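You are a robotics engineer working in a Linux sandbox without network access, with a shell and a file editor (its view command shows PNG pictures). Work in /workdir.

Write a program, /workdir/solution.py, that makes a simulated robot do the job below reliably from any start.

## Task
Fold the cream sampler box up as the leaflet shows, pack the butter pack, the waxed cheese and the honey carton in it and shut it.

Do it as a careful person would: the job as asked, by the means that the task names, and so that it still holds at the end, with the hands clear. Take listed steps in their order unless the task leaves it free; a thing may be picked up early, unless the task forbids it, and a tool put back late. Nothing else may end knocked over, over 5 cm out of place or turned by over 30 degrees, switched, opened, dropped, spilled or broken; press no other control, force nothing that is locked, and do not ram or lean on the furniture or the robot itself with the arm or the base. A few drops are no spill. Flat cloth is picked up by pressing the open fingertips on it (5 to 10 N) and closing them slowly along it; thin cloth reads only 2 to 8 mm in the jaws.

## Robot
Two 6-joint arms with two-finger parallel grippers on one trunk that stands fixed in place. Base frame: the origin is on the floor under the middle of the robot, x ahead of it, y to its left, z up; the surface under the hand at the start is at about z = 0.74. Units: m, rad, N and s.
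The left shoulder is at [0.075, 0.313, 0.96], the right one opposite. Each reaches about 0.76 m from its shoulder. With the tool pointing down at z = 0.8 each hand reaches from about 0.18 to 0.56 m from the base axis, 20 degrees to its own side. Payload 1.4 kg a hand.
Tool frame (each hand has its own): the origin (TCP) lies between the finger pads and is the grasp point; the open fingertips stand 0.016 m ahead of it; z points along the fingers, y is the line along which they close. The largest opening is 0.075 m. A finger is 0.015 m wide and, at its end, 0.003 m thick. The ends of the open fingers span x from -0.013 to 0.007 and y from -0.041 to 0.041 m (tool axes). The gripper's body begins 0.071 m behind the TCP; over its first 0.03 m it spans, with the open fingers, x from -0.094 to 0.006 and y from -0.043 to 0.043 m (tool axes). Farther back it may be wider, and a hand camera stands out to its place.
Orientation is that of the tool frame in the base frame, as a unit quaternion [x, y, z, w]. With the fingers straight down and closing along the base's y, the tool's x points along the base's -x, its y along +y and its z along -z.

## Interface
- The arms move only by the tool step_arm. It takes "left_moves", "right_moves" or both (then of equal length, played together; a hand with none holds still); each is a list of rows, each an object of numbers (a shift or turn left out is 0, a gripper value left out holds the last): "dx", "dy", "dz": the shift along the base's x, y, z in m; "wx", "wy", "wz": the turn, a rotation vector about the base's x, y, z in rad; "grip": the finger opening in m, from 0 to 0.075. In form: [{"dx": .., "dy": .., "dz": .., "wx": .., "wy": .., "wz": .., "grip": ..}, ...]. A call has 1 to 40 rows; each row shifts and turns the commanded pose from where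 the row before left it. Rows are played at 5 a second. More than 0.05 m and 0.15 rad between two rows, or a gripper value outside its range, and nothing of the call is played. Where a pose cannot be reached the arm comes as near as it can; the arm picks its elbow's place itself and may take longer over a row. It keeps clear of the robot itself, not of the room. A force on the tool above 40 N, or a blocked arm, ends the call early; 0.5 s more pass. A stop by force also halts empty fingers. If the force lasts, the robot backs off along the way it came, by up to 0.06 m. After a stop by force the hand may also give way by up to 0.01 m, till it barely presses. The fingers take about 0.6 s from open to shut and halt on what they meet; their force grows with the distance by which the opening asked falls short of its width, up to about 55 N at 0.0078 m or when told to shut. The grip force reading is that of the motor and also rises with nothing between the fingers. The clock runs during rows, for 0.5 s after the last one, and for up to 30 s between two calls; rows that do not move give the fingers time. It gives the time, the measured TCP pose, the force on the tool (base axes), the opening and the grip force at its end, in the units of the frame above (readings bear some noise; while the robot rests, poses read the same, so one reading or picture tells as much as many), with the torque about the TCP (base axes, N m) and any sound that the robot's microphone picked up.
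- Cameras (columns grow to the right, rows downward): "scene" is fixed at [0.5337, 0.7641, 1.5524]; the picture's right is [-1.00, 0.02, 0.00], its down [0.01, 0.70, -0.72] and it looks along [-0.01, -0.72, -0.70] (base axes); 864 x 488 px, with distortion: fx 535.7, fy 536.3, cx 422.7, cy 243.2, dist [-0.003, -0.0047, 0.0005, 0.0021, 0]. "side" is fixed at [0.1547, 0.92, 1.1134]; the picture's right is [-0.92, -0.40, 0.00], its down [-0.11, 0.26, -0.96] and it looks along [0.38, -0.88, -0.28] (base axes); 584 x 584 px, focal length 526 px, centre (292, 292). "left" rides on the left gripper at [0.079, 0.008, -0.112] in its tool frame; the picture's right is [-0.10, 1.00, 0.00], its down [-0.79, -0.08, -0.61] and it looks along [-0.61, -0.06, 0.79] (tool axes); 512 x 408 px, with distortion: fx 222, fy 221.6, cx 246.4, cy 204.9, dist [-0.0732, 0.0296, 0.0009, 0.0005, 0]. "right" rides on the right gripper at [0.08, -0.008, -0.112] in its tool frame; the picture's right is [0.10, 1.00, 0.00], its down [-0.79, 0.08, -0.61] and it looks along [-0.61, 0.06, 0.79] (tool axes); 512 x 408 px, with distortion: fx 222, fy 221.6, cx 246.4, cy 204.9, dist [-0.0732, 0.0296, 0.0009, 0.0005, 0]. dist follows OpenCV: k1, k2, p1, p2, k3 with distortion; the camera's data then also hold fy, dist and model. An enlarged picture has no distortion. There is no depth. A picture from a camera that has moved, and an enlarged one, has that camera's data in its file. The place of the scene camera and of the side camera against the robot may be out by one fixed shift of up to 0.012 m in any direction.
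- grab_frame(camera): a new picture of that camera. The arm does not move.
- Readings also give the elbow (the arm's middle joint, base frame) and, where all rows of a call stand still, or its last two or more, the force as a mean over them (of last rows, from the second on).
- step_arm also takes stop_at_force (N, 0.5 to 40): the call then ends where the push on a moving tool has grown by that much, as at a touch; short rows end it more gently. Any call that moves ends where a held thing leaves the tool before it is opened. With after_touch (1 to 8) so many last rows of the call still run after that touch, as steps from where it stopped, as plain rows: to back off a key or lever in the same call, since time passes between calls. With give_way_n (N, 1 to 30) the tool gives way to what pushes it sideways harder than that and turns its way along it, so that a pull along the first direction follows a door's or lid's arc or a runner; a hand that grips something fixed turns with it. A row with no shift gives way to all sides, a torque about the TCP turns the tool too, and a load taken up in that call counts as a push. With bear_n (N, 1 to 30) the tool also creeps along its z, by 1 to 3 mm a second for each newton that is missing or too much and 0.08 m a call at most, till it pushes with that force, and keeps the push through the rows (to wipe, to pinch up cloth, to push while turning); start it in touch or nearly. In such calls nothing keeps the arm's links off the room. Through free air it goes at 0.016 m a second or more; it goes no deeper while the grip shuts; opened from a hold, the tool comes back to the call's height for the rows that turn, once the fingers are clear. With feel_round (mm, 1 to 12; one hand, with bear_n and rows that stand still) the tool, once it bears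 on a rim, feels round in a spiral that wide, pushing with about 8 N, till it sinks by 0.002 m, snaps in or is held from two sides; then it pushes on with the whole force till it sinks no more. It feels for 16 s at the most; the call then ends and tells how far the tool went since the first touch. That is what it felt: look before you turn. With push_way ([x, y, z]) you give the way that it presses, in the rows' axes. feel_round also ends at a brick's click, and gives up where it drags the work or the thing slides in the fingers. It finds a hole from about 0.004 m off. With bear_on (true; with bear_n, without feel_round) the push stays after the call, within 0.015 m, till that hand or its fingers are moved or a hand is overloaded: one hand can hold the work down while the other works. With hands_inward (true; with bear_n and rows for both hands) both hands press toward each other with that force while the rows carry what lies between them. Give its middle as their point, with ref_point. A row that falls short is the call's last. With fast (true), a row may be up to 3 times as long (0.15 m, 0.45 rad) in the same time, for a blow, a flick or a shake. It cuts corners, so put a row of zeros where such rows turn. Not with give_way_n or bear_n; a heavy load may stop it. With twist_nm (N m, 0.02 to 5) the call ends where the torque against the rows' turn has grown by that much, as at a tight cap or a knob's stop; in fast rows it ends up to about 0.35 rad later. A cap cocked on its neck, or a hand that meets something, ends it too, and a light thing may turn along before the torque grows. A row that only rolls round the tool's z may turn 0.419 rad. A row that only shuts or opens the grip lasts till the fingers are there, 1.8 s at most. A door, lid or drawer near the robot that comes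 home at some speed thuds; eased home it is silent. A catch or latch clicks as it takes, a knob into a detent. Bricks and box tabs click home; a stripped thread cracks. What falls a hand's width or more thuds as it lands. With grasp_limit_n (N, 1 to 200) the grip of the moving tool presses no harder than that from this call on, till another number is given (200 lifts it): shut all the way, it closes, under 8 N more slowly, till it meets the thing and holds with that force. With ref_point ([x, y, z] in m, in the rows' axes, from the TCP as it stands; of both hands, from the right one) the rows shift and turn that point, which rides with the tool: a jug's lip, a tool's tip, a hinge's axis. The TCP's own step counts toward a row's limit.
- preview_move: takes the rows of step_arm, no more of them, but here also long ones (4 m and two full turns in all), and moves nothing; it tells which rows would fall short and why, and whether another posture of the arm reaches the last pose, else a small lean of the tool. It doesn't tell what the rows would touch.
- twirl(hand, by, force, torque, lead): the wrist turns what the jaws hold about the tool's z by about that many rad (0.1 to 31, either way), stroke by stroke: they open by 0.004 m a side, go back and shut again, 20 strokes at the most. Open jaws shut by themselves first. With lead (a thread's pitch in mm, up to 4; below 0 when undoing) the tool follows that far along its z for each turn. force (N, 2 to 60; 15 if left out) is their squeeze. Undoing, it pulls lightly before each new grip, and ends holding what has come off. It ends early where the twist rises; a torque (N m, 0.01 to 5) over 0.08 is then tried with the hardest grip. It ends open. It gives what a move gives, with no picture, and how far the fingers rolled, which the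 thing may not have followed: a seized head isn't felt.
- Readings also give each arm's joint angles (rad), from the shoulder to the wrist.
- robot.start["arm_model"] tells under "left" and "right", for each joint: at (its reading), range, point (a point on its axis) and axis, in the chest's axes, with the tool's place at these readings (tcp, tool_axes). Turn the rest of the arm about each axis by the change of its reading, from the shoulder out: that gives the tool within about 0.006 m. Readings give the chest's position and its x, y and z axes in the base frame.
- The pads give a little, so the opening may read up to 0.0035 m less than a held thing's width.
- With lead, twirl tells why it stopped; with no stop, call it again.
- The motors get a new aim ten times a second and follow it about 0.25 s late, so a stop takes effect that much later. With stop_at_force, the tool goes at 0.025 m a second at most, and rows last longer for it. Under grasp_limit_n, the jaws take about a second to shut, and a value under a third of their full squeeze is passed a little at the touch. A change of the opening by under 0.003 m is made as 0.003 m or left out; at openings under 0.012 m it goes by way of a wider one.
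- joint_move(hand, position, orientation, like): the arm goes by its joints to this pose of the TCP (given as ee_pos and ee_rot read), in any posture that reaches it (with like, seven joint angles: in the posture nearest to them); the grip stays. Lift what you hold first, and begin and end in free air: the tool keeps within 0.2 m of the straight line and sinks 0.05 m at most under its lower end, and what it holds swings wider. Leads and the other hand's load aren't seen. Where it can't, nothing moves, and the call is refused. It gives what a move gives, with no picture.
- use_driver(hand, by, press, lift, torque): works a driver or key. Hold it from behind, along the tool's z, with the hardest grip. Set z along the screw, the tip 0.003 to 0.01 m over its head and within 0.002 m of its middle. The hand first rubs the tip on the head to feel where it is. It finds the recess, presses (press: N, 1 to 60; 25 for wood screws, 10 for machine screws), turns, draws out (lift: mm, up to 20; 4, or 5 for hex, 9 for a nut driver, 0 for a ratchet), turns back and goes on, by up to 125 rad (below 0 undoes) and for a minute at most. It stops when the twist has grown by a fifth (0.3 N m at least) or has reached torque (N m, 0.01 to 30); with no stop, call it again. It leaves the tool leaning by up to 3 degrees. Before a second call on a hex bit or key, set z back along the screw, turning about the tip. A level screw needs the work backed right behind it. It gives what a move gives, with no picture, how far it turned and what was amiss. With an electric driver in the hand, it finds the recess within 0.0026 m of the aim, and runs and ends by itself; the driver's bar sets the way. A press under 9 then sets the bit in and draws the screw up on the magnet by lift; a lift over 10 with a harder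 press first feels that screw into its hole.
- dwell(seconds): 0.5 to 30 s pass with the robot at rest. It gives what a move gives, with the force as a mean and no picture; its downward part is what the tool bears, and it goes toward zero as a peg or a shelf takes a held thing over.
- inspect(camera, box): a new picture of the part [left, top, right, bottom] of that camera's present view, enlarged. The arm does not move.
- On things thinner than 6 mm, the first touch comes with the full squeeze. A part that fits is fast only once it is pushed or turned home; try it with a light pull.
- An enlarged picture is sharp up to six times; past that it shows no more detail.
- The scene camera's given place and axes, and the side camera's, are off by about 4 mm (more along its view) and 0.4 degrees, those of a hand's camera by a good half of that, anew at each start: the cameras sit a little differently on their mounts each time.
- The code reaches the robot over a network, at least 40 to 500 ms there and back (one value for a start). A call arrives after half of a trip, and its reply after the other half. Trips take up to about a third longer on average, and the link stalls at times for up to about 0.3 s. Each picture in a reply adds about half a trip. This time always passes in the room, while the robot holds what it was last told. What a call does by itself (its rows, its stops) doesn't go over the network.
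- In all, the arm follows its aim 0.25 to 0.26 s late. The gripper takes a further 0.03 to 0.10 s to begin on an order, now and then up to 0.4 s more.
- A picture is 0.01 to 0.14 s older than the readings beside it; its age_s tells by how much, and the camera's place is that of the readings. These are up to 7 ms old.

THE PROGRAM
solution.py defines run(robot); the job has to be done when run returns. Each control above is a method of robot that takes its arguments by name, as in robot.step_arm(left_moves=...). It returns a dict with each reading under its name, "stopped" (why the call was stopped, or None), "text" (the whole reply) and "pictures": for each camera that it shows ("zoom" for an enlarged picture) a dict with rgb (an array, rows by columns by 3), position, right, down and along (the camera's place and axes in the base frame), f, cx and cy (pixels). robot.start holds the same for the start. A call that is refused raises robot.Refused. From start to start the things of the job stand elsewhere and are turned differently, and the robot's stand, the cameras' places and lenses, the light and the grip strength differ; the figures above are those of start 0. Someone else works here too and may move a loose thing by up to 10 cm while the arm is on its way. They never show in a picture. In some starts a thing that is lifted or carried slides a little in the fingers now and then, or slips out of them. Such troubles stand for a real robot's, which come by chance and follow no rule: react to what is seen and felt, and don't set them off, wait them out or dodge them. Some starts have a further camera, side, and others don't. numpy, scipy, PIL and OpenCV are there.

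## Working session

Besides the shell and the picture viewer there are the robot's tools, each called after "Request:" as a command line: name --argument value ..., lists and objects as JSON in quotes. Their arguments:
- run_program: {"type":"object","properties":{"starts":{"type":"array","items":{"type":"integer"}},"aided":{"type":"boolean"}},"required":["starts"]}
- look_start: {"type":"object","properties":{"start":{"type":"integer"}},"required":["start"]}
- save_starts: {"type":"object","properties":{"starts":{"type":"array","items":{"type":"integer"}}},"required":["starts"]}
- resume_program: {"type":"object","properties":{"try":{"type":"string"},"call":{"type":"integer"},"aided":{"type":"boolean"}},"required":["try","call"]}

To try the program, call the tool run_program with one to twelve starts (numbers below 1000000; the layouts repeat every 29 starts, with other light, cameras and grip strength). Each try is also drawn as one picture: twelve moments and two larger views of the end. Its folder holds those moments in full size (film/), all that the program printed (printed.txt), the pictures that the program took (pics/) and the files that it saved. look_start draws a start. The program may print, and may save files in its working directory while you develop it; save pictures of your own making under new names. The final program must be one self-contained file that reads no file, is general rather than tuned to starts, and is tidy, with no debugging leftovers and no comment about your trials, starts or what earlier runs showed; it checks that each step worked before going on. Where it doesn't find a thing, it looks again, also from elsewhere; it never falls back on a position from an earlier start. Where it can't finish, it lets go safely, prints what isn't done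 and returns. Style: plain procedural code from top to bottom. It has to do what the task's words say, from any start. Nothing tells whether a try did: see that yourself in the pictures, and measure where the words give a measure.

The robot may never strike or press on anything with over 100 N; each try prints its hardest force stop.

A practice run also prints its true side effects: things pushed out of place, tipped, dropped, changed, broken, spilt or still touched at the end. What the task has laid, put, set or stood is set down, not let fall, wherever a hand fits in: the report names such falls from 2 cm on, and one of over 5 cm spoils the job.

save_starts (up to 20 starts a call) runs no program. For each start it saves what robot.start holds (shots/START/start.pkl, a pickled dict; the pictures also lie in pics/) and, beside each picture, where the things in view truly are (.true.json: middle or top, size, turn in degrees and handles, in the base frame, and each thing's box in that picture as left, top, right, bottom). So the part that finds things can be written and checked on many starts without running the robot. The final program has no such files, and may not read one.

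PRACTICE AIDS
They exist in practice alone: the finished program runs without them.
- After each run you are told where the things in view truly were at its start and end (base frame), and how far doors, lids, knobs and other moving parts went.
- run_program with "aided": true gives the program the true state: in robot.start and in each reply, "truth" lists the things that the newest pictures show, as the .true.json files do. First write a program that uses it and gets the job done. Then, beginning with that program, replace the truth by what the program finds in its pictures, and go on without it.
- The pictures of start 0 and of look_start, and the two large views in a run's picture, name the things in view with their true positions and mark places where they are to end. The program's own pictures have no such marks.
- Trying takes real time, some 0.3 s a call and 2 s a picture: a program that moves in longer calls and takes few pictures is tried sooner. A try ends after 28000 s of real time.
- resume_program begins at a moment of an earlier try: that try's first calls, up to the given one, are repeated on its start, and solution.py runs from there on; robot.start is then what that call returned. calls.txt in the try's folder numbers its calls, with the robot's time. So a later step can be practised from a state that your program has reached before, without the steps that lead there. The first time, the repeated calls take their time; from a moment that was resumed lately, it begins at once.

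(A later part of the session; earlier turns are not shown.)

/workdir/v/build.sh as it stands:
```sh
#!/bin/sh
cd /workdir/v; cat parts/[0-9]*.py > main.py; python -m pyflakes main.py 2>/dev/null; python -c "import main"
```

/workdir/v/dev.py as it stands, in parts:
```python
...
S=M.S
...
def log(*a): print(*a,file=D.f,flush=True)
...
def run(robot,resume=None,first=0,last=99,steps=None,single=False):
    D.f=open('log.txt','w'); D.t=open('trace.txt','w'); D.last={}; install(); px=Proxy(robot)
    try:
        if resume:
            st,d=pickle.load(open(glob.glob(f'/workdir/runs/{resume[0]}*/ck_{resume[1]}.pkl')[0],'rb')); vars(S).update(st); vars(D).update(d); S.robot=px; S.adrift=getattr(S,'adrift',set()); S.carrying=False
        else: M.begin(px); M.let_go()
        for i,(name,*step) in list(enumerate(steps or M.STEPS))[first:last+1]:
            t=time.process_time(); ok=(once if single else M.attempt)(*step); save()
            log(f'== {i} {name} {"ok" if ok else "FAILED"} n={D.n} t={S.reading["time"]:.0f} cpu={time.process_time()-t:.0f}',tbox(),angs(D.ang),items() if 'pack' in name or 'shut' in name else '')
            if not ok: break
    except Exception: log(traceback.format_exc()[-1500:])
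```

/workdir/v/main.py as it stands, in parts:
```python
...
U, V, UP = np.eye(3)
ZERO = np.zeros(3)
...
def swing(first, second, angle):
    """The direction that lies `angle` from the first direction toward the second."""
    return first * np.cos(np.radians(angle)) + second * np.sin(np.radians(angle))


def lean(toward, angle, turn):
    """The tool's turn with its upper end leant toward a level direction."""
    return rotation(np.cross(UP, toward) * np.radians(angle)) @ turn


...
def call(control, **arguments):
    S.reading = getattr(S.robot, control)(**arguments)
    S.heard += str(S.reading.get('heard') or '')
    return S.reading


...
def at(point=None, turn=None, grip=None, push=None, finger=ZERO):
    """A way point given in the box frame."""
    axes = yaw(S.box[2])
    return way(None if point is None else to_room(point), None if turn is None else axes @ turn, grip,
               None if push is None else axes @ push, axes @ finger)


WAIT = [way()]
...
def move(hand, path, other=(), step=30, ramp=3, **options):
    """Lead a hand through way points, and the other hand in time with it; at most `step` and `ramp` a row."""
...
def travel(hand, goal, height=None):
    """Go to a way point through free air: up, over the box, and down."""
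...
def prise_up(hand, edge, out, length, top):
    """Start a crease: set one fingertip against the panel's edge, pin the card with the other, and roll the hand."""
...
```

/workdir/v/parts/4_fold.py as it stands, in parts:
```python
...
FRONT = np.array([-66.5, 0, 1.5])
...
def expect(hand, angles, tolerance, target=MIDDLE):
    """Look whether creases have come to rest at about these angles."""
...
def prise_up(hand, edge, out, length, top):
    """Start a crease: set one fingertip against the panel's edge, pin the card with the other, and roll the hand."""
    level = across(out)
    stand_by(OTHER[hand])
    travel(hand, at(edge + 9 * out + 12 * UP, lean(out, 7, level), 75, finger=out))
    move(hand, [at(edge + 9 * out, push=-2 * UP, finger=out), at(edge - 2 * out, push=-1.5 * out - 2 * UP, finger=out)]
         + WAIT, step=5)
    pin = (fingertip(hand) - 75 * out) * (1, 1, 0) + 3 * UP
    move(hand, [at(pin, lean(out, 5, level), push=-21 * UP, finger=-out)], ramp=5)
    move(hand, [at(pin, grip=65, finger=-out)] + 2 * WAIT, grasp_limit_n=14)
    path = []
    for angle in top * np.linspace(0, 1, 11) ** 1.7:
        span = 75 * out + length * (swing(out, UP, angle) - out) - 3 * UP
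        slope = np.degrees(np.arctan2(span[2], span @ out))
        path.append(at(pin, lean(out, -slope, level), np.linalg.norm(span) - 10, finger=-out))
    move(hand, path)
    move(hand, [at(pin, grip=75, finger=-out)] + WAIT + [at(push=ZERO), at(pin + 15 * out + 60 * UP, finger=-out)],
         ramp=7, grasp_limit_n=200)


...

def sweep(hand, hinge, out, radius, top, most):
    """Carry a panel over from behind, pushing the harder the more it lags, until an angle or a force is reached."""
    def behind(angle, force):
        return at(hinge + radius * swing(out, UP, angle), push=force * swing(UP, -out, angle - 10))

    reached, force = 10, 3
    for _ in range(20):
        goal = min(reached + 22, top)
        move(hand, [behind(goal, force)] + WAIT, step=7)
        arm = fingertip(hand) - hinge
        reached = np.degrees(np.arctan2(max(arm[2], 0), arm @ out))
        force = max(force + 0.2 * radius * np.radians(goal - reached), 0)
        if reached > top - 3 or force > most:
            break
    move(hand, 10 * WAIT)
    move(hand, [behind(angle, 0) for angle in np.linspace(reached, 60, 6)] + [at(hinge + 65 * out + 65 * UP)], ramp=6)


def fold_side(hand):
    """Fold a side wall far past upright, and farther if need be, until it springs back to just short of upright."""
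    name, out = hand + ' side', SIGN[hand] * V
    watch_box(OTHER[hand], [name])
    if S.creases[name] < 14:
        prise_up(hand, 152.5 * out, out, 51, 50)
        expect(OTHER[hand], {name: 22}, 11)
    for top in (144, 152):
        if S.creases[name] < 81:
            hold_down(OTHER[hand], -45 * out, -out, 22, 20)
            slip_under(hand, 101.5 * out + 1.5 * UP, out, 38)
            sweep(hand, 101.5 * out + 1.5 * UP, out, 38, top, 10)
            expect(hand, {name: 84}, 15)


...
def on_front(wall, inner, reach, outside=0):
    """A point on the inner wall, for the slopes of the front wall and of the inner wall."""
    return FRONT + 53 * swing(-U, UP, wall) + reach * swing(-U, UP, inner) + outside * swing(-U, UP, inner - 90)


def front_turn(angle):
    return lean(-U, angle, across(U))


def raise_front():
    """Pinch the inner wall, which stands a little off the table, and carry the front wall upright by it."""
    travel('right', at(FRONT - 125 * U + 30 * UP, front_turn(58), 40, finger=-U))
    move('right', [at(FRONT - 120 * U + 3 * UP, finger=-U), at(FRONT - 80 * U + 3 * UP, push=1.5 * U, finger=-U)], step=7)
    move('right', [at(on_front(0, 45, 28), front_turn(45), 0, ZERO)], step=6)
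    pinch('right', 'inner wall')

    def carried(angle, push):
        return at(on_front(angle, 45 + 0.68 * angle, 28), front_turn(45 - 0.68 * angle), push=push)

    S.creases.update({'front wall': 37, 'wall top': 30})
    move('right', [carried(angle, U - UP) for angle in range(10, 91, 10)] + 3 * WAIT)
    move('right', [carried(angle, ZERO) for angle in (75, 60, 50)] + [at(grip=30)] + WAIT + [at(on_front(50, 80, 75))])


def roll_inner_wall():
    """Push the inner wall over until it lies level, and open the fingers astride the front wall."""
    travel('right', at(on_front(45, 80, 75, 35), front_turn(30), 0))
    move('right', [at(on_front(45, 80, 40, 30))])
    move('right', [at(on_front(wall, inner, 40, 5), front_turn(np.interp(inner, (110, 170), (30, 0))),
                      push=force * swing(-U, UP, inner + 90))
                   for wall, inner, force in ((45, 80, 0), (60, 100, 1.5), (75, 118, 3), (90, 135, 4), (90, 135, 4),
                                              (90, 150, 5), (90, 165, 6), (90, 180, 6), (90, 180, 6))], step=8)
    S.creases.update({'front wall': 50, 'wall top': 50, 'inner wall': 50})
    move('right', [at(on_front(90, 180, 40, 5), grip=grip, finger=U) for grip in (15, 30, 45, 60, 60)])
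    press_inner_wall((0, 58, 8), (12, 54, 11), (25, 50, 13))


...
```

Request:
run_program --starts '[0,3,8,13]' --aided true

```text
start 0: the program ran to its end; ended at 662 s after 375 calls; force stops 0; side effects: none; picture: runs/087_start0/film.png
truly, at the start (base frame, m): cream sampler box middle [0.39, 0.058, 0.741], turned -91.0 degrees; butter pack middle [0.53, 0.231, 0.756], turned 123.0 degrees; cream sampler box inside top [0.392, 0.058, 0.743], turned -91.0 degrees; waxed cheese middle [0.478, 0.353, 0.756], turned -108.0 degrees; honey carton middle [0.494, -0.32, 0.756], turned 81.0 degrees; cream sampler box right front ear middle [0.295, -0.067, 0.741], turned to -0.0 degrees (shut 90.0, open 0.0); cream sampler box right side middle [0.387, -0.069, 0.741], turned to 0.0 degrees (shut 90.0, open 0.0); cream sampler box front wall middle [0.298, 0.06, 0.741], turned to -0.0 degrees (shut 90.0, open 0.0); cream sampler box wall top middle [0.269, 0.061, 0.741], turned to -0.0 degrees (shut 90.0, open 0.0); cream sampler box right back ear middle [0.479, -0.07, 0.741], turned to 0.0 degrees (shut 90.0, open 0.0); cream sampler box inner wall middle [0.241, 0.061, 0.741], turned to -0.0 degrees (shut 90.0, open 0.0); cream sampler box back wall middle [0.482, 0.056, 0.741], turned to -0.0 degrees (shut 90.0, open 0.0); cream sampler box right lid wing middle [0.57, -0.061, 0.741], turned to 0.0 degrees (shut 90.0, open 0.0); cream sampler box left front ear middle [0.3, 0.187, 0.741], turned to -0.0 degrees (shut 90.0, open 0.0); cream sampler box left side middle [0.393, 0.185, 0.741], turned to 0.0 degrees (shut 90.0, open 0.0); cream sampler box lid middle [0.569, 0.055, 0.741], turned to -0.0 degrees (shut 90.0, open 0.0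)
truly, at the end (base frame, m): cream sampler box middle [0.372, -0.04, 0.741], turned -3.0 degrees; butter pack middle [0.362, 0.416, 0.756], turned 178.0 degrees; cream sampler box inside top [0.372, -0.038, 0.743], turned -3.0 degrees; waxed cheese middle [0.48, 0.412, 0.756], turned -108.0 degrees; honey carton middle [0.493, -0.37, 0.756], turned 88.0 degrees; cream sampler box inner wall middle [0.365, -0.171, 0.789], turned to 1.7 degrees (shut 90.0, open 0.0); cream sampler box lid flap middle [0.387, 0.221, 0.742], turned to 0.0 degrees (shut 90.0, open 0.0); cream sampler box wall top middle [0.366, -0.155, 0.766], turned to 27.7 degrees (shut 90.0, open 0.0); cream sampler box left lid wing middle [0.267, 0.149, 0.742], turned to 0.0 degrees (shut 90.0, open 0.0); cream sampler box left front ear middle [0.29, -0.104, 0.772], turned to 78.6 degrees (shut 90.0, open 0.0); cream sampler box front wall middle [0.367, -0.13, 0.753], turned to 25.5 degrees (shut 90.0, open 0.0); cream sampler box lid middle [0.382, 0.139, 0.742], turned to -0.0 degrees (shut 90.0, open 0.0); cream sampler box right front ear middle [0.445, -0.113, 0.771], turned to 78.8 degrees (shut 90.0, open 0.0); cream sampler box left side middle [0.266, -0.034, 0.767], turned to 78.7 degrees (shut 90.0, open 0.0); cream sampler box left back ear middle [0.297, 0.025, 0.772], turned to 94.1 degrees (shut 90.0, open 0.0); cream sampler box right lid wing middle [0.498, 0.135, 0.742], turned to 0.2 degrees (shut 90.0, open 0.0)
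truly, parts that move: cream sampler box right front ear turns from 90 (shut) to 0 (open) degrees: -0 at the start, -6 to 149 on the way, 78.8 at the end; cream sampler box right side turns from 90 (shut) to 0 (open) degrees: 0 at the start, -0.1 to 137.5 on the way, 81 at the end; cream sampler box front wall turns from 90 (shut) to 0 (open) degrees: -0 at the start, -0.3 to 80.7 on the way, 25.5 at the end; cream sampler box wall top turns from 90 (shut) to 0 (open) degrees: -0 at the start, -0 to 61.2 on the way, 27.7 at the end; cream sampler box right back ear turns from 90 (shut) to 0 (open) degrees: 0 at the start, -6 to 172 on the way, 94.8 at the end; cream sampler box inner wall turns from 90 (shut) to 0 (open) degrees: -0 at the start, -0.4 to 13.2 on the way, 1.7 at the end; cream sampler box back wall turns from 90 (shut) to 0 (open) degrees: -0 at the start, -8.5 to 1 on the way, 0 at the end; cream sampler box right lid wing turns from 90 (shut) to 0 (open) degrees: 0 at the start, 0 to 0.2 on the way, 0.2 at the end

start 3: the program ran to its end; ended at 786 s after 385 calls; force stops 1, the hardest at 40 N; side effects: none; picture: runs/087_start3/film.png
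truly, at the start (base frame, m): cream sampler box middle [0.43, 0.021, 0.741], turned -103.0 degrees; butter pack middle [0.471, 0.286, 0.756], turned 50.0 degrees; cream sampler box inside top [0.432, 0.02, 0.743], turned -103.0 degrees; waxed cheese middle [0.361, 0.31, 0.756], turned -93.0 degrees; honey carton middle [0.292, -0.176, 0.756], turned 109.0 degrees; cream sampler box right front ear middle [0.311, -0.082, 0.741], turned to -0.0 degrees (shut 90.0, open 0.0); cream sampler box left front ear middle [0.369, 0.165, 0.741], turned to -0.0 degrees (shut 90.0, open 0.0); cream sampler box inner wall middle [0.284, 0.055, 0.741], turned to -0.0 degrees (shut 90.0, open 0.0); cream sampler box wall top middle [0.312, 0.048, 0.741], turned to -0.0 degrees (shut 90.0, open 0.0); cream sampler box front wall middle [0.34, 0.042, 0.741], turned to -0.0 degrees (shut 90.0, open 0.0); cream sampler box right side middle [0.401, -0.103, 0.741], turned to 0.0 degrees (shut 90.0, open 0.0); cream sampler box left side middle [0.459, 0.145, 0.741], turned to 0.0 degrees (shut 90.0, open 0.0); cream sampler box right back ear middle [0.491, -0.124, 0.741], turned to 0.0 degrees (shut 90.0, open 0.0); cream sampler box left back ear middle [0.548, 0.124, 0.741], turned to 0.0 degrees (shut 90.0, open 0.0); cream sampler box back wall middle [0.52, 0.0, 0.741], turned to -0.0 degrees (shut 90.0, open 0.0); cream sampler box right lid wing middle [0.581, -0.134, 0.741], turned to 0.0 degrees (shut 90.0, open 0.0)
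truly, at the end (base frame, m): cream sampler box middle [0.373, -0.037, 0.741], turned 1.0 degrees; butter pack middle [0.479, 0.424, 0.756], turned 0.0 degrees; cream sampler box inside top [0.373, -0.035, 0.743], turned 1.0 degrees; waxed cheese middle [0.362, 0.424, 0.756], turned -88.0 degrees; honey carton middle [0.304, -0.362, 0.756], turned 91.0 degrees; cream sampler box lid flap middle [0.369, 0.225, 0.742], turned to 0.0 degrees (shut 90.0, open 0.0); cream sampler box inner wall middle [0.374, -0.12, 0.805], turned to 71.9 degrees (shut 90.0, open 0.0); cream sampler box wall top middle [0.374, -0.137, 0.785], turned to 12.7 degrees (shut 90.0, open 0.0); cream sampler box left lid wing middle [0.254, 0.143, 0.742], turned to 0.1 degrees (shut 90.0, open 0.0); cream sampler box left front ear middle [0.297, -0.106, 0.771], turned to 81.1 degrees (shut 90.0, open 0.0); cream sampler box lid middle [0.37, 0.142, 0.742], turned to -0.0 degrees (shut 90.0, open 0.0); cream sampler box front wall middle [0.374, -0.12, 0.762], turned to 51.5 degrees (shut 90.0, open 0.0); cream sampler box right front ear middle [0.449, -0.103, 0.77], turned to 82.4 degrees (shut 90.0, open 0.0); cream sampler box right lid wing middle [0.486, 0.147, 0.742], turned to 0.1 degrees (shut 90.0, open 0.0); cream sampler box left side middle [0.268, -0.039, 0.767], turned to 82.1 degrees (shut 90.0, open 0.0); cream sampler box left back ear middle [0.295, 0.023, 0.771], turned to 93.3 degrees (shut 90.0, open 0.0)
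truly, parts that move: cream sampler box right front ear turns from 90 (shut) to 0 (open) degrees: -0 at the start, -12.2 to 149.4 on the way, 82.4 at the end; cream sampler box left front ear turns from 90 (shut) to 0 (open) degrees: -0 at the start, -8.3 to 149 on the way, 81.1 at the end; cream sampler box inner wall turns from 90 (shut) to 0 (open) degrees: -0 at the start, -0.1 to 124.4 on the way, 71.9 at the end; cream sampler box wall top turns from 90 (shut) to 0 (open) degrees: -0 at the start, -5.4 to 60.4 on the way, 12.7 at the end; cream sampler box front wall turns from 90 (shut) to 0 (open) degrees: -0 at the start, -0.1 to 91.9 on the way, 51.5 at the end; cream sampler box right side turns from 90 (shut) to 0 (open) degrees: 0 at the start, 0 to 140.5 on the way, 83.8 at the end; cream sampler box left side turns from 90 (shut) to 0 (open) degrees: 0 at the start, 0 to 138.6 on the way, 82.1 at the end; cream sampler box right back ear turns from 90 (shut) to 0 (open) degrees: 0 at the start, -12.2 to 172 on the way, 94.9 at the end

start 8: the program ran to its end; ended at 862 s after 472 calls; force stops 0; side effects: none; picture: runs/087_start8/film.png
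truly, at the start (base frame, m): cream sampler box middle [0.524, -0.144, 0.741], turned 155.0 degrees; butter pack middle [0.513, 0.126, 0.756], turned -111.0 degrees; cream sampler box inside top [0.524, -0.146, 0.743], turned 155.0 degrees; waxed cheese middle [0.416, 0.193, 0.756], turned 99.0 degrees; honey carton middle [0.545, -0.493, 0.756], turned -52.0 degrees; cream sampler box right lid wing middle [0.342, -0.26, 0.741], turned to 0.0 degrees (shut 90.0, open 0.0); cream sampler box right back ear middle [0.37, -0.173, 0.741], turned to 0.0 degrees (shut 90.0, open 0.0); cream sampler box lid middle [0.448, -0.306, 0.741], turned to -0.0 degrees (shut 90.0, open 0.0); cream sampler box lid flap middle [0.414, -0.381, 0.741], turned to 0.0 degrees (shut 90.0, open 0.0); cream sampler box back wall middle [0.485, -0.228, 0.741], turned to -0.0 degrees (shut 90.0, open 0.0); cream sampler box right front ear middle [0.448, -0.006, 0.741], turned to -0.0 degrees (shut 90.0, open 0.0); cream sampler box right side middle [0.409, -0.09, 0.741], turned to 0.0 degrees (shut 90.0, open 0.0); cream sampler box left lid wing middle [0.552, -0.358, 0.741], turned to 0.0 degrees (shut 90.0, open 0.0); cream sampler box left back ear middle [0.601, -0.281, 0.741], turned to 0.0 degrees (shut 90.0, open 0.0); cream sampler box front wall middle [0.563, -0.06, 0.741], turned to -0.0 degrees (shut 90.0, open 0.0); cream sampler box left side middle [0.64, -0.198, 0.741], turned to 0.0 degrees (shut 90.0, open 0.0)
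truly, at the end (base frame, m): cream sampler box middle [0.345, -0.041, 0.741], turned -2.0 degrees; butter pack middle [0.35, 0.423, 0.756], turned 179.0 degrees; cream sampler box inside top [0.345, -0.039, 0.743], turned -2.0 degrees; waxed cheese middle [0.467, 0.423, 0.756], turned 102.0 degrees; honey carton middle [0.545, -0.493, 0.756], turned -52.0 degrees; cream sampler box lid flap middle [0.355, 0.221, 0.742], turned to 0.3 degrees (shut 90.0, open 0.0); cream sampler box wall top middle [0.341, -0.139, 0.785], turned to 34.3 degrees (shut 90.0, open 0.0); cream sampler box inner wall middle [0.342, -0.116, 0.798], turned to 72.4 degrees (shut 90.0, open 0.0); cream sampler box front wall middle [0.342, -0.123, 0.762], turned to 51.4 degrees (shut 90.0, open 0.0); cream sampler box left lid wing middle [0.236, 0.146, 0.742], turned to 0.1 degrees (shut 90.0, open 0.0); cream sampler box left front ear middle [0.265, -0.106, 0.771], turned to 79.8 degrees (shut 90.0, open 0.0); cream sampler box lid middle [0.352, 0.138, 0.742], turned to -0.3 degrees (shut 90.0, open 0.0); cream sampler box right front ear middle [0.417, -0.11, 0.769], turned to 84.3 degrees (shut 90.0, open 0.0); cream sampler box right lid wing middle [0.468, 0.137, 0.742], turned to 0.1 degrees (shut 90.0, open 0.0); cream sampler box left side middle [0.239, -0.037, 0.767], turned to 80.4 degrees (shut 90.0, open 0.0); cream sampler box left back ear middle [0.27, 0.023, 0.771], turned to 93.6 degrees (shut 90.0, open 0.0)
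truly, parts that move: cream sampler box right lid wing turns from 90 (shut) to 0 (open) degrees: 0 at the start, 0 to 0.3 on the way, 0.1 at the end; cream sampler box right back ear turns from 90 (shut) to 0 (open) degrees: 0 at the start, -23.5 to 172.1 on the way, 94.5 at the end; cream sampler box lid turns from 90 (shut) to 0 (open) degrees: -0 at the start, -0.3 to 7.4 on the way, -0.3 at the end; cream sampler box lid flap turns from 90 (shut) to 0 (open) degrees: 0 at the start, 0 to 0.3 on the way, 0.3 at the end; cream sampler box back wall turns from 90 (shut) to 0 (open) degrees: -0 at the start, -10.2 to 0.6 on the way, 0.2 at the end; cream sampler box right front ear turns from 90 (shut) to 0 (open) degrees: -0 at the start, -23.6 to 149.3 on the way, 84.3 at the end; cream sampler box right side turns from 90 (shut) to 0 (open) degrees: 0 at the start, 0 to 144.7 on the way, 86.2 at the end; cream sampler box left lid wing turns from 90 (shut) to 0 (open) degrees: 0 at the start, 0 to 0.2 on the way, 0.1 at the end

start 13: the program ran to its end; ended at 723 s after 410 calls; force stops 0; side effects: none; picture: runs/087_start13/film.png
truly, at the start (base frame, m): cream sampler box middle [0.301, -0.158, 0.741], turned -94.0 degrees; butter pack middle [0.534, 0.074, 0.756], turned -47.0 degrees; cream sampler box inside top [0.303, -0.158, 0.743], turned -94.0 degrees; waxed cheese middle [0.312, 0.082, 0.756], turned -156.0 degrees; honey carton middle [0.526, -0.356, 0.756], turned 168.0 degrees; cream sampler box left side middle [0.309, -0.031, 0.741], turned to 0.0 degrees (shut 90.0, open 0.0); cream sampler box left front ear middle [0.217, -0.025, 0.741], turned to -0.0 degrees (shut 90.0, open 0.0); cream sampler box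 right side middle [0.293, -0.285, 0.741], turned to 0.0 degrees (shut 90.0, open 0.0); cream sampler box right back ear middle [0.385, -0.291, 0.741], turned to 0.0 degrees (shut 90.0, open 0.0); cream sampler box back wall middle [0.393, -0.164, 0.741], turned to -0.0 degrees (shut 90.0, open 0.0); cream sampler box right front ear middle [0.201, -0.279, 0.741], turned to -0.0 degrees (shut 90.0, open 0.0); cream sampler box left back ear middle [0.401, -0.037, 0.741], turned to 0.0 degrees (shut 90.0, open 0.0); cream sampler box front wall middle [0.209, -0.152, 0.741], turned to -0.0 degrees (shut 90.0, open 0.0); cream sampler box wall top middle [0.18, -0.15, 0.741], turned to -0.0 degrees (shut 90.0, open 0.0); cream sampler box right lid wing middle [0.476, -0.285, 0.741], turned to 0.0 degrees (shut 90.0, open 0.0); cream sampler box lid middle [0.48, -0.17, 0.741], turned to -0.0 degrees (shut 90.0, open 0.0)
truly, at the end (base frame, m): cream sampler box middle [0.362, -0.052, 0.741], turned -3.0 degrees; butter pack middle [0.495, 0.412, 0.756], turned -2.0 degrees; cream sampler box inside top [0.362, -0.05, 0.743], turned -3.0 degrees; waxed cheese middle [0.315, 0.415, 0.756], turned -149.0 degrees; honey carton middle [0.526, -0.356, 0.756], turned 168.0 degrees; cream sampler box wall top middle [0.358, -0.151, 0.785], turned to 32.6 degrees (shut 90.0, open 0.0); cream sampler box lid flap middle [0.374, 0.209, 0.742], turned to 0.0 degrees (shut 90.0, open 0.0); cream sampler box inner wall middle [0.359, -0.128, 0.798], turned to 72.9 degrees (shut 90.0, open 0.0); cream sampler box left front ear middle [0.282, -0.116, 0.771], turned to 80.9 degrees (shut 90.0, open 0.0); cream sampler box front wall middle [0.358, -0.135, 0.762], turned to 51.8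 degrees (shut 90.0, open 0.0); cream sampler box left lid wing middle [0.254, 0.135, 0.742], turned to 0.2 degrees (shut 90.0, open 0.0); cream sampler box lid middle [0.37, 0.127, 0.742], turned to -0.1 degrees (shut 90.0, open 0.0); cream sampler box right front ear middle [0.435, -0.123, 0.77], turned to 82.1 degrees (shut 90.0, open 0.0); cream sampler box left side middle [0.257, -0.047, 0.767], turned to 81.6 degrees (shut 90.0, open 0.0); cream sampler box right lid wing middle [0.486, 0.125, 0.742], turned to 0.1 degrees (shut 90.0, open 0.0); cream sampler box left back ear middle [0.288, 0.013, 0.771], turned to 92.1 degrees (shut 90.0, open 0.0)
truly, parts that move: cream sampler box left side turns from 90 (shut) to 0 (open) degrees: 0 at the start, -0.1 to 138.4 on the way, 81.6 at the end; cream sampler box left front ear turns from 90 (shut) to 0 (open) degrees: -0 at the start, -7.8 to 148.9 on the way, 80.9 at the end; cream sampler box right side turns from 90 (shut) to 0 (open) degrees: 0 at the start, -0.1 to 139.8 on the way, 83.2 at the end; cream sampler box right back ear turns from 90 (shut) to 0 (open) degrees: 0 at the start, -10.8 to 172 on the way, 94.4 at the end; cream sampler box back wall turns from 90 (shut) to 0 (open) degrees: -0 at the start, -6.3 to 0.7 on the way, 0 at the end; cream sampler box right front ear turns from 90 (shut) to 0 (open) degrees: -0 at the start, -10.8 to 149.3 on the way, 82.1 at the end; cream sampler box left back ear turns from 90 (shut) to 0 (open) degrees: 0 at the start, -7.8 to 172 on the way, 92.1 at the end; cream sampler box front wall turns from 90 (shut) to 0 (open) degrees: -0 at the start, -0.1 to 92.6 on the way, 51.8 at the end
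```

```bash
cd /workdir; python v/sh.py - s
```

```text
# 087_start0
  298 !! fold_front: the rolled wall is not in the fingers
  322 !! fold_front: the wall top stands at 35 degrees
  350 !! fold_front: the inner wall is not in the fingers
  369 !! fold_front: the inner wall is not in the fingers
== 11 the front wall FAILED n=375 t=662 cpu=3 [372. -40.  87.] Rfe=79 Rs=81 fw=26 wt=28 Rbe=95 iw=2 Lfe=79 Ls=79 Lbe=94 
# 087_start13
  58 !! clear_table: the butter pack has slipped out
  310 * press_inner_wall:1158 stopped stopped in row 5 (right hand): the held thing left the tool; the commanded pose is now the measured one
  329 !! fold_front: the front wall stands at 53 degrees
  358 !! fold_front: the front wall stands at 53 degrees
  387 !! fold_front: the front wall stands at 53 degrees
  404 !! fold_front: the rolled wall is not in the fingers
== 11 the front wall FAILED n=410 t=723 cpu=3 [362. -52.  87.] Ls=82 Lfe=81 Rs=83 Rbe=94 Rfe=82 Lbe=92 fw=52 wt=33 iw=73 
# 087_start3
  157 * prise_up:1015 stopped stopped in row 11 (left hand): the force on the tool passed its limit at 40 N (the readings are from after the stop); the commanded pose is now the measured one
  157 !! fold_side: stopped in row 11 (left hand): the force on the tool passed its limit at 40 N (the readings are from after the stop); the commanded pose is now the measured one
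  314 !! fold_front: the front wall stands at 52 degrees
  343 !! fold_front: the front wall stands at 52 degrees
  360 !! fold_front: the rolled wall is not in the fingers
  379 !! fold_front: the rolled wall is not in the fingers
== 11 the front wall FAILED n=385 t=786 cpu=3 [373. -37.  91.] Rfe=82 Lfe=81 iw=72 wt=13 fw=52 Rs=84 Ls=82 Rbe=95 Lbe=93 
# 087_start8
  45 !! clear_table: the right hand cannot reach there
  56 !! clear_table: the waxed cheese is not in the fingers
  352 * press_inner_wall:1158 stopped stopped in row 7 (right hand): the held thing left the tool; the commanded pose is now the measured one
  353 * press_inner_wall:1158 stopped stopped in row 1 (right hand): the held thing left the tool; the commanded pose is now the measured one
  355 * press_inner_wall:1158 stopped stopped in row 5 (right hand): the held thing left the tool; the commanded pose is now the measured one
  356 * press_inner_wall:1158 stopped stopped in row 2 (right hand): the held thing left the tool; the commanded pose is now the measured one
  375 !! fold_front: the front wall stands at 53 degrees
  404 !! fold_front: the front wall stands at 53 degrees
  418 * press_inner_wall:1158 stopped stopped in row 8 (right hand): the held thing left the tool; the commanded pose is now the measured one
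  420 * press_inner_wall:1158 stopped stopped in row 5 (right hand): the held thing left the tool; the commanded pose is now the measured one
  439 !! fold_front: the front wall stands at 53 degrees
  468 !! fold_front: the front wall stands at 53 degrees
== 11 the front wall FAILED n=472 t=862 cpu=4 [345. -41.  88.] Rbe=94 Rfe=84 Rs=86 Lbe=94 fw=51 Ls=80 wt=34 iw=72 Lfe=80 
```

```bash
cd /workdir
grep -h "^== 10" runs/087*/log.txt | cut -c1-150; for s in 13 8; do python v/sh.py 087_start$s t prise_up raise_front roll_inner_wall press_inner_wall seat_tabs pinch | awk -v lo=$([ $s = 13 ] && echo 285 || echo 325) -v hi=$([ $s = 13 ] && echo 325 || echo 372) '$1>lo && $1<hi' | cut -c1-150; done
```

```text
== 10 the right front ear ok n=263 t=473 cpu=1 [369. -55.  88.] Rfe=79 Rs=81 Rbe=95 Lfe=79 Ls=82 Lbe=95 
== 10 the right front ear ok n=277 t=501 cpu=1 [362. -59.  88.] Ls=82 Lfe=79 Rs=83 Rbe=95 Rfe=80 Lbe=95 
== 10 the right front ear ok n=267 t=550 cpu=1 [373. -48.  89.] Rfe=80 Lfe=80 Rs=84 Ls=82 Rbe=96 Lbe=95 
== 10 the right front ear ok n=320 t=604 cpu=1 [345. -53.  88.] Rbe=95 Rfe=80 Rs=85 Lbe=94 Ls=80 Lfe=80 
286 prise_up:1004 R[-181. 28.3 13.6] e[0.5 1.7 -1.6] F[-0.5 1.1 1.] w74.5 box [1.1 -0.1] 0
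287 prise_up:1005 R[-166.6 31.1 -1.1] e[-2.9 -1.1 1.1] F[0.2 0.8 -0.1] w74.5 box [5.1 -0.] -1
288 prise_up:1008 R[-92.7 28.8 3.2] e[1.1 2.3 -0.2] F[3.9 0.6 24.7] w73.7 box [5.1 -0.] -1 fw=-0
289 prise_up:1009 R[-97.4 29. 2.8] e[5.8 2. 0.2] F[-0.7 0.7 23.4] w72.9 box [5.1 -0.] -1
290 prise_up:1015 R[-98.2 33.3 5.9] e[6.6 -2.2 -2.9] F[-0.5 -2. 18.3] w60.8 box [7.1 0.] -1 wt=38 iw=15
291 prise_up:1016 R[-107.3 29.2 60.7] e[0.7 1.9 2.3] F[0.7 -0.1 -0.8] w74.9 box [8.1 0.] -1 wt=14 iw=2
298 raise_front:1123 R[-192.3 -0.5 32.5] e[0.8 0.5 -1.] F[1.3 2.4 2.1] w40.2 box [1.8 -0.4] 0
299 raise_front:1124 R[-145.7 0.9 3.2] e[-0.8 -0.9 1.3] F[-1.8 -0.7 -1.5] w40.2 box [1.8 -0.4] 0
300 raise_front:1125 R[-135.3 -0.2 22.8] e[-4. 0.2 -1.5] F[0.6 -0.5 -1.8] w2.0 box [0.8 -0.5] 0 fw=8 wt=26 iw=9
301 pinch:988 R[-135.6 -0.4 22.5] e[-3.7 0.4 -1.2] F[0.4 -1.2 -0.8] w2.0 box [0.8 -0.5] 0
302 raise_front:1132 R[-63.7 2.7 75.1] e[5. -2.7 6.3] F[-3.7 1.9 -3.3] w2.0 box [0.8 -0.5] 0 Ls=78 Lfe=88 Rs=80 Rfe=88 fw=82 wt=21 iw=5
303 raise_front:1133 R[-113.4 1.9 113.5] e[-0.2 -1.9 2.4] F[-0.1 2.4 0.3] w30.0 box [0.8 -0.5] 0 Lfe=79 Rfe=80 fw=40 wt=17
304 roll_inner_wall:1138 R[-151.1 -0.5 107.2] e[-0.4 0.5 -0.4] F[0.2 -0.2 1.8] w0.0 box [0.8 -0.5] 0
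305 roll_inner_wall:1139 R[-141.4 -1.5 74.1] e[0.9 1.5 -1.] F[-1.9 0.4 1.2] w0.0 box [0.8 -0.5] 0
306 roll_inner_wall:1140 R[-25.8 0.7 65.1] e[-0.7 -0.7 -5.6] F[-1.8 0.7 7.7] w0.0 box [0.8 -0.5] 0 Ls=81 Lfe=107 Rfe=106 fw=93 wt=54 iw=18
307 roll_inner_wall:1145 R[-26.9 -0.2 61.2] e[0.4 0.2 -1.7] F[0.8 -1.2 5.7] w59.7 box [0.8 -0.5] 0 wt=53 iw=28
308 press_inner_wall:1158 R[-25.8 -0.1 53.7] e[-0.2 0.1 -14.8] F[-1. -0.8 18.3] w49.1 box [0.8 -0.5] 0 Ls=83 Lfe=105 Rs=83 Rfe=105 wt=42 iw=53
309 press_inner_wall:1158 R[-31.7 -0.7 48.4] e[-6.6 0.7 -24.2] F[-0.9 -0.1 23.] w34.3 box [0.8 -0.5] 0 Lfe=101 Rfe=100 wt=28 iw=80
311 press_inner_wall:1158 R[-49.4 0.2 12.1] e[-0.5 -0.2 6.7] F[1.3 -0.4 5.2] w17.2 box [1.8 -0.4] 0 Ls=88 Lfe=90 Rs=88 Rfe=90 fw=90 wt=54 iw=116
312 seat_tabs:1166 R[-61.8 0.8 11.2] e[-0.7 -0.8 6.3] F[1.8 -0.8 0.8] w8.2 box [1.8 -0.4] 0 wt=57 iw=122
313 pinch:988 R[-61.8 0.8 11.2] e[-0.7 -0.8 6.3] F[2.6 0.1 1.1] w8.2 box [1.8 -0.4] 0
314 seat_tabs:1168 R[-61. -0.1 12.] e[-1.5 0.1 5.5] F[1.3 0.5 14.9] w8.2 box [1.8 -0.4] 0
315 seat_tabs:1170 R[-61. -0. 12.] e[-1.5 0. 5.5] F[2. -0.3 14.6] w8.6 box [1.8 -0.4] 0 wt=59
316 seat_tabs:1170 R[-61. -0.1 11.9] e[-1.5 0.1 5.6] F[1.4 0.6 13.9] w8.6 box [1.8 -0.4] 0 iw=120
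317 seat_tabs:1170 R[-61. -0.1 11.9] e[-1.5 0.1 5.6] F[2.3 -0.5 14.8] w9.0 box [1.8 -0.4] 0
318 seat_tabs:1170 R[-61. -0.1 11.8] e[-1.5 0.1 5.7] F[1.7 1. 14.1] w9.0 box [1.8 -0.4] 0 wt=60
319 seat_tabs:1170 R[-61.2 -0.4 5.7] e[-1.3 0.4 11.8] F[2.4 -0.1 10.3] w9.0 box [1.8 -0.4] 0
320 seat_tabs:1170 R[-61.2 -0.4 5.5] e[-1.3 0.4 12.] F[2.1 -0.7 9.3] w9.0 box [1.8 -0.4] 0
321 seat_tabs:1171 R[-62.8 1.9 98.8] e[0.3 -1.9 2.7] F[0. -0.2 -1.4] w30.0 box [1.8 -0.4] 0 Ls=82 Lfe=81 Rs=83 Rfe=82 fw=52 wt=34 iw=71
329 prise_up:1004 R[-180.6 27.5 13.1] e[0.1 2.5 -1.1] F[0.1 -1.2 2.5] w74.9 box [0.9 -0.3] 0
330 prise_up:1005 R[-164.2 30.7 -1.7] e[-5.3 -0.7 1.7] F[-1.7 1.1 -0.1] w74.9 box [7.9 -2.1] -1
331 prise_up:1008 R[-90.8 28.3 2.1] e[1.6 2.3 0.9] F[5.6 -0.2 23.3] w74.4 box [7.9 -2.1] -1
332 prise_up:1009 R[-95.9 28.5 1.8] e[6.7 2.2 1.2] F[0.9 -0.1 23.5] w73.0 box [7.9 -2.1] 0
333 prise_up:1015 R[-95.7 33.6 6.6] e[6.4 -2.9 -3.6] F[-0.9 -0.4 23.8] w63.1 box [8.9 -2.] -1 wt=27 iw=27
334 prise_up:1016 R[-104.4 29.2 61.] e[0.1 1.4 2.] F[3.1 -3.6 -1.1] w74.9 box [10.9 -3.] -1 wt=8 iw=7
341 raise_front:1123 R[-192.1 -0.7 32.8] e[0.6 0.7 -1.3] F[0.2 0.2 1.2] w40.1 box [0.9 -1.8] 0
342 raise_front:1124 R[-144.2 2. 3.9] e[-2.3 -2. 0.6] F[-1. -0.3 -0.7] w40.1 box [0.9 -1.8] 0 wt=10 iw=9
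343 raise_front:1125 R[-135. 0.5 22.2] e[-4.3 -0.5 -0.9] F[0.6 0. -0.4] w2.2 box [0.9 -1.8] 0 fw=8 wt=18 iw=17
344 pinch:988 R[-135.4 0.5 22.3] e[-3.9 -0.5 -1.] F[1.2 -1.4 -1.2] w2.2 box [0.9 -1.8] 0
345 raise_front:1132 R[-63.6 3.1 76.1] e[4.9 -3.1 5.3] F[-5.2 4.9 -2.5] w1.9 box [-0.1 -1.8] 0 Rfe=88 Rs=81 fw=82 Ls=78 wt=14 iw=12 Lfe=87
346 raise_front:1133 R[-115.9 1.9 113.2] e[2.3 -1.9 2.8] F[0.5 -0.4 -1.1] w30.0 box [-0.1 -1.8] 0 Rfe=80 fw=40 wt=10 iw=10 Lfe=80
347 roll_inner_wall:1138 R[-151.5 -0.1 109.5] e[0.1 0.1 -2.8] F[-0.2 1.6 1.3] w0.0 box [-0.1 -1.8] 0
348 roll_inner_wall:1139 R[-142.8 -1.4 75.1] e[2.3 1.4 -1.9] F[0.5 -0.7 2.1] w0.0 box [-0.1 -1.8] 0
349 roll_inner_wall:1140 R[-23.1 0.6 64.3] e[-3.4 -0.6 -4.8] F[-0.3 0.8 7.] w0.0 box [-0.1 -1.8] 0 Rfe=103 Rs=80 fw=92 Ls=80 wt=42 iw=33 Lfe=103
350 roll_inner_wall:1145 R[-23.1 -0.4 57.8] e[-3.4 0.4 1.7] F[2.9 -1. 5.8] w59.8 box [-0.1 -1.8] 0 wt=36 iw=51
351 press_inner_wall:1158 R[-24.5 -0.5 50.] e[-1.4 0.5 -11.2] F[-0.9 -0.5 16.7] w51.4 box [-0.1 -1.8] 0 Rfe=98 Rs=82 Ls=82 wt=27 iw=75 Lfe=98
354 press_inner_wall:1158 R[-32.5 -2.2 11.9] e[-5.8 2.2 12.3] F[2.9 1.2 3.3] w33.6 box [1.9 -0.7] 0 Rfe=90 Rs=86 fw=89 Ls=86 wt=34 iw=113 Lfe=90
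357 press_inner_wall:1158 R[-46.8 0.5 2.8] e[-3.2 -0.5 15.9] F[1.9 0.4 -0.1] w16.8 box [1.8 0.3] 0 Rs=87 Ls=87 wt=46 iw=123
358 seat_tabs:1166 R[-59.5 0.6 2.1] e[-3. -0.6 15.4] F[2.8 -1.2 -2.6] w8.4 box [2.9 -0.7] 0 wt=56
359 pinch:988 R[-59.5 0.6 2.] e[-3. -0.6 15.5] F[3.4 -0.5 -3.] w8.4 box [2.9 -0.7] 0
360 seat_tabs:1168 R[-58.7 -1.2 3.1] e[-3.8 1.2 14.4] F[3. -0.7 10.] w8.4 box [1.9 -0.7] 0
361 seat_tabs:1170 R[-58.7 -1.2 3.1] e[-3.8 1.2 14.4] F[3.4 -0.6 8.2] w8.6 box [1.9 -0.7] 0 wt=58
362 seat_tabs:1170 R[-58.7 -1.3 3.] e[-3.8 1.3 14.5] F[2.9 0.2 8.9] w8.9 box [1.9 -0.7] 0 iw=120
363 seat_tabs:1170 R[-58.7 -1.3 2.9] e[-3.8 1.3 14.6] F[3.2 -1.2 10.] w8.9 box [1.9 -0.7] 0
364 seat_tabs:1170 R[-58.7 -1.3 2.9] e[-3.8 1.3 14.6] F[2.5 -1.4 9.6] w8.9 box [1.9 -0.7] 0 wt=60
365 seat_tabs:1170 R[-58.7 -1.3 2.8] e[-3.8 1.3 14.7] F[2.7 0.4 8.9] w9.1 box [1.9 -0.7] 0
366 seat_tabs:1170 R[-58.7 -1.4 2.8] e[-3.8 1.4 14.7] F[1.5 0.8 10.1] w9.1 box [1.9 -0.7] 0
367 seat_tabs:1171 R[-63.8 2.2 100.8] e[1.3 -2.2 0.7] F[2.1 -1.9 -0.6] w30.2 box [1.9 -0.7] 0 Rfe=84 fw=51 Ls=80 wt=34 iw=72 Lfe=80
```

```bash
cd /workdir && grep -h "^== [345]" runs/087_start8/log.txt | cut -c1-120; python v/sh.py 087_start8 t hold_down slip_under sweep prise_up | head -32 | cut -c1-150; python v/sh.py 087_start3 t 152 158 | cut -c1-150
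```

```text
== 3 measuring the box ok n=147 t=265 cpu=2 [327.  11.  -3.]  
== 4 the right side ok n=205 t=365 cpu=2 [328.  15.  -3.] Rbe=-9 Rfe=-9 Rs=86 
== 5 the left side ok n=239 t=424 cpu=1 [329.   9.  -3.] Rbe=-9 Rfe=-9 Rs=86 Ls=80 
# 087_start8
152 prise_up:1004 R[0.5 -161.8 14.] e[-0.5 0.3 -2.] F[1.3 -0.7 1.] w74.6 box [1.2 1.3] 0
153 prise_up:1005 R[2.1 -144.8 -1.6] e[-2.1 -5.7 1.6] F[-1.1 -0.1 1.] w74.9 box [1. 4.3] 0
154 prise_up:1008 R[4.1 -71.9 2.2] e[-2. 2.1 0.8] F[0.1 6.1 23.4] w74.2 box [1. 4.3] 0
155 prise_up:1009 R[5.3 -75.6 2.5] e[-3.2 5.8 0.5] F[0.2 -0.4 22.2] w72.7 box [1.1 3.3] 0
156 prise_up:1015 R[-0.1 -76.8 5.7] e[2.2 7.1 -2.7] F[3. 1.9 21.4] w61.7 box [2. 4.4] 0 Rs=49
157 prise_up:1016 R[3.7 -85.8 60.8] e[-1.6 1. 2.2] F[1.9 2.3 1.1] w74.9 box [2. 5.4] 0 Rs=21
162 hold_down:996 L[-1.1 41. 17.9] e[1.1 4. -2.9] F[1.2 -0.2 1.8] w0.0 box [1.2 0.9] 0
163 hold_down:997 L[-1.7 45.6 2.9] e[1.7 -0.6 0.1] F[-1. 0. 21.2] w0.0 box [1.2 0.9] 0
164 slip_under:1021 R[0.5 -177.1 23.] e[-0.5 2.6 -1.5] F[-0.3 0.4 1.1] w0.0 box [1.2 0.9] 0
165 slip_under:1022 R[0.1 -140.5 7.1] e[-0.1 1. -1.6] F[1.1 -1.8 0.2] w0.0 box [1.2 0.9] 0
166 sweep:1033 R[-0.6 -131.5 21.5] e[0.6 -2.3 0.1] F[0.9 -0.1 -3.] w0.0 box [1.2 0.9] 0 Rs=42
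167 sweep:1033 R[-1. -123.6 29.5] e[1. 0.7 3.4] F[0.8 -2.1 -3.3] w0.0 box [1.2 0.9] 0 Rs=54
168 sweep:1033 R[-1.3 -114.1 35.3] e[1.3 2. 2.7] F[2.1 -3. -3.4] w0.0 box [1.2 0.9] 0 Rs=69
169 sweep:1033 R[-1.7 -100.6 38.3] e[1.7 0.1 1.2] F[-0.8 -2.8 -2.] w0.0 box [1.2 0.9] 0 Rs=88
170 sweep:1033 R[-0.7 -85. 39.] e[0.7 -1.4 -2.6] F[-2.1 -3.5 1.4] w0.0 box [1.2 0.9] -1 Rs=109
171 sweep:1033 R[-0.6 -71.1 32.1] e[0.6 -3.2 -4.1] F[-1.5 -2.9 2.7] w0.0 box [1.2 0.9] -1 Rs=129
172 sweep:1033 R[-0.5 -67.9 29.1] e[0.5 -2.9 -5.3] F[-1.1 -3.9 4.6] w0.0 box [1.2 0.9] -1 Rs=135
173 sweep:1033 R[-0.5 -67.6 28.9] e[0.5 -3.1 -5.] F[0.5 -2.4 4.4] w0.0 box [1.2 0.9] -1 Rbe=-2 Rfe=-2
174 sweep:1039 R[-0.5 -67.5 28.9] e[0.5 -3.2 -5.] F[-0.1 -3.2 3.4] w0.0 box [1.2 0.9] -1
175 sweep:1040 R[-1.4 -167.2 64.1] e[1.4 0.7 2.4] F[2.3 -0.6 -2.] w0.0 box [1.2 0.9] -1 Rs=78
181 hold_down:996 L[1.3 45.2 16.6] e[-1.3 -0.2 -1.6] F[-0.1 -0.6 1.6] w0.0 box [0.3 -1.7] 0
182 hold_down:997 L[1.1 48.3 2.9] e[-1.1 -3.3 0.1] F[1.5 -1.4 21.6] w0.0 box [0.3 -1.7] 0
183 slip_under:1021 R[1.6 -176. 23.5] e[-1.6 1.5 -2.] F[-0.4 -1.3 1.] w0.0 box [0.3 -1.7] 0
184 slip_under:1022 R[0.4 -138.2 7.6] e[-0.4 -1.3 -2.1] F[1.3 0.2 -0.5] w0.0 box [0.3 -1.7] 0
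185 sweep:1033 R[-0.2 -128.2 28.6] e[0.2 -5.6 -7.] F[-0.1 -0.4 -0.8] w0.0 box [0.3 -1.7] 0
186 sweep:1033 R[-1.7 -113.5 39.7] e[1.7 -2.6 -3.1] F[-0.7 -0.4 -0.2] w0.0 box [0.3 -1.7] 0
187 sweep:1033 R[-1.9 -100.9 39.2] e[1.9 2.4 0.2] F[-0.1 -0.4 -1.3] w0.0 box [0.3 -1.7] 0 Rs=92
188 sweep:1033 R[-2.5 -87.7 37.4] e[2.5 1.1 -0.9] F[-0.1 -1.3 0.7] w0.0 box [0.3 -1.7] 0 Rs=110
189 sweep:1033 R[-2.6 -76.4 31.1] e[2.6 0.8 -1.8] F[-3.3 -1.8 2.2] w0.0 box [0.3 -1.7] 0 Rs=127
190 sweep:1033 R[-2.2 -70.5 26.1] e[2.2 2.6 -6.7] F[-2.7 -4.8 5.7] w0.0 box [0.3 -1.7] 0 Rbe=-7 Rfe=-7 Rs=138
191 sweep:1033 R[-2.4 -69.1 25.2] e[2.4 1.1 -5.8] F[-1.3 -4.5 5.7] w0.0 box [0.3 -1.7] -1 Rbe=-11 Rfe=-11 Rs=140
# 087_start3
152 stand_by:307 R[-20.5 -357.8 231.6] e[-0.4 1.8 -1.6] F[2.7 -0.1 1.2] w0.0 box [0.8 -2.] -1
153 prise_up:1004 L[3. 162.7 16.1] e[-3. -1.2 -4.1] F[0.8 0.4 0.9] w75.0 box [0.8 -2.] -1
154 prise_up:1005 L[2.3 145.7 0.4] e[-2.3 4.8 -0.4] F[-0.9 1.2 -0.4] w75.0 box [2. -5.] -1
155 prise_up:1008 L[4.5 72.3 2.7] e[-2.2 -1.6 0.3] F[-2.6 -5.1 19.8] w74.3 box [2. -5.] -1
156 prise_up:1009 L[4.4 76.7 2.2] e[-2.1 -6.1 0.8] F[-0.6 -0.6 20.1] w72.7 box [1.9 -4.] -1
158 let_go:327 L[4.6 105.1 24.4] e[-3.5 1.1 0.7] F[1.1 -0.6 1.5] w74.3 box [2. -6.] -1 Ls=20
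```

```bash
cd /workdir
python - <<'E'
p='v/dev.py'; s=open(p).read()
s=s.replace("""        if resume:
            st,d=pickle.load(open(glob.glob(f'/workdir/runs/{resume[0]}*/ck_{resume[1]}.pkl')[0],'rb')); vars(S).update(st)""","""        if robot.start['time']>0:
            for f in sorted(glob.glob('/workdir/runs/*/ck_*.pkl'))[::-1]:
                st,d=pickle.load(open(f,'rb'))
                if abs(st['reading']['time']-robot.start['time'])<.11 and all(np.allclose(st['reading'][k],robot.start[k],atol=2e-3) for k in('left_ee_pos','right_ee_pos')): break
            else: raise Exception('no checkpoint')
            if not first: first=[int(l.split()[1]) for l in open(os.path.dirname(f)+'/log.txt') if l.startswith('==') and f" n={d['n']} " in l][0]+1
            vars(S).update(st)""")
open(p,'w').write(s)
p='v/parts/4_fold.py'; s=open(p).read()
s=s.replace("""    move('right', [carried(angle, ZERO) for angle in (75, 60, 50)] + [at(grip=30)] + WAIT + [at(on_front(50, 80, 75))])
""","""    move('right', [carried(angle, ZERO) for angle in (75, 60, 45)] + [at(on_front(42, 62, 28), front_turn(28), 14)])


def crease_wall_top():
    \"\"\"Grip right down to the front wall and twist the wall top well over, or the next crease would take its share.\"\"\"
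    def twisted(wall, inner, force=0, grip=None):
        return at(FRONT + 50 * swing(-U, UP, wall), front_turn(90 - inner), grip, -force * UP)

    move('right', [twisted(42, 55)] + WAIT, step=8)
    move('right', [at(grip=0)] + 5 * WAIT, grasp_limit_n=35)
    move('right', [twisted(*stage) for stage in ((30, 58, 2), (18, 62, 4), (6, 68, 7), (2, 90, 9), (2, 118, 9))] + WAIT, step=8)
    call('dwell', seconds=12)
    move('right', [twisted(15, 105, 3), twisted(30, 95), twisted(33, 95, grip=18)] + WAIT + [at(on_front(33, 95, 75))],
         step=12, grasp_limit_n=200)
""")
a=s.index("    travel('right', at(on_front(45, 80, 75, 35)"); b=s.index("    S.creases.update({'front wall': 50, 'wall top': 50")
s=s[:a]+"""    travel('right', at(on_front(33, 95, 75, 35), front_turn(30), 0))
    move('right', [at(on_front(33, 95, 40, 30))])
    move('right', [at(on_front(wall, inner, 40, 5), front_turn(np.interp(inner, (110, 170), (30, 0))),
                      push=force * swing(-U, UP, inner + 90))
                   for wall, inner, force in ((33, 95, 0), (55, 115, 1), (75, 135, 2.5), (90, 152, 4), (90, 152, 4),
                                              (90, 165, 5), (90, 180, 6), (90, 180, 6))], step=8)
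"""+s[b:]
s=s.replace("""            raise_front()
""","""            raise_front()
            crease_wall_top()
""")
s=s.replace("def sweep(hand, hinge, out, radius, top, most):","def sweep(hand, hinge, out, radius, top, most, seconds=2):").replace("    move(hand, 10 * WAIT)\n","    call('dwell', seconds=seconds)\n")
s=s.replace("""    for top in (144, 152):
        if S.creases[name] < 81:""","""    for top in (149, 156):
        if S.creases[name] < 84:""").replace("out, 38, top, 10)\n            expect(hand, {name: 84}, 15)","out, 38, top, 11, 25)\n            expect(hand, {name: 87}, 16)")
s=s.replace("""        path.append(at(pin, lean(out, -slope, level), np.linalg.norm(span) - 10, finger=-out))""","""        path.append(at(pin, lean(out, -slope, level), np.linalg.norm(span) - 10,
                       -np.interp(angle, (20, 45), (21, 15)) * UP, -out))""")
open(p,'w').write(s)
E
sh v/build.sh; cat > solution.py <<'E'
import sys; sys.path.insert(0,'/workdir/v')
import dev
def run(robot): dev.run(robot,last=11,single=True)
E
```

```text
(no output)
```

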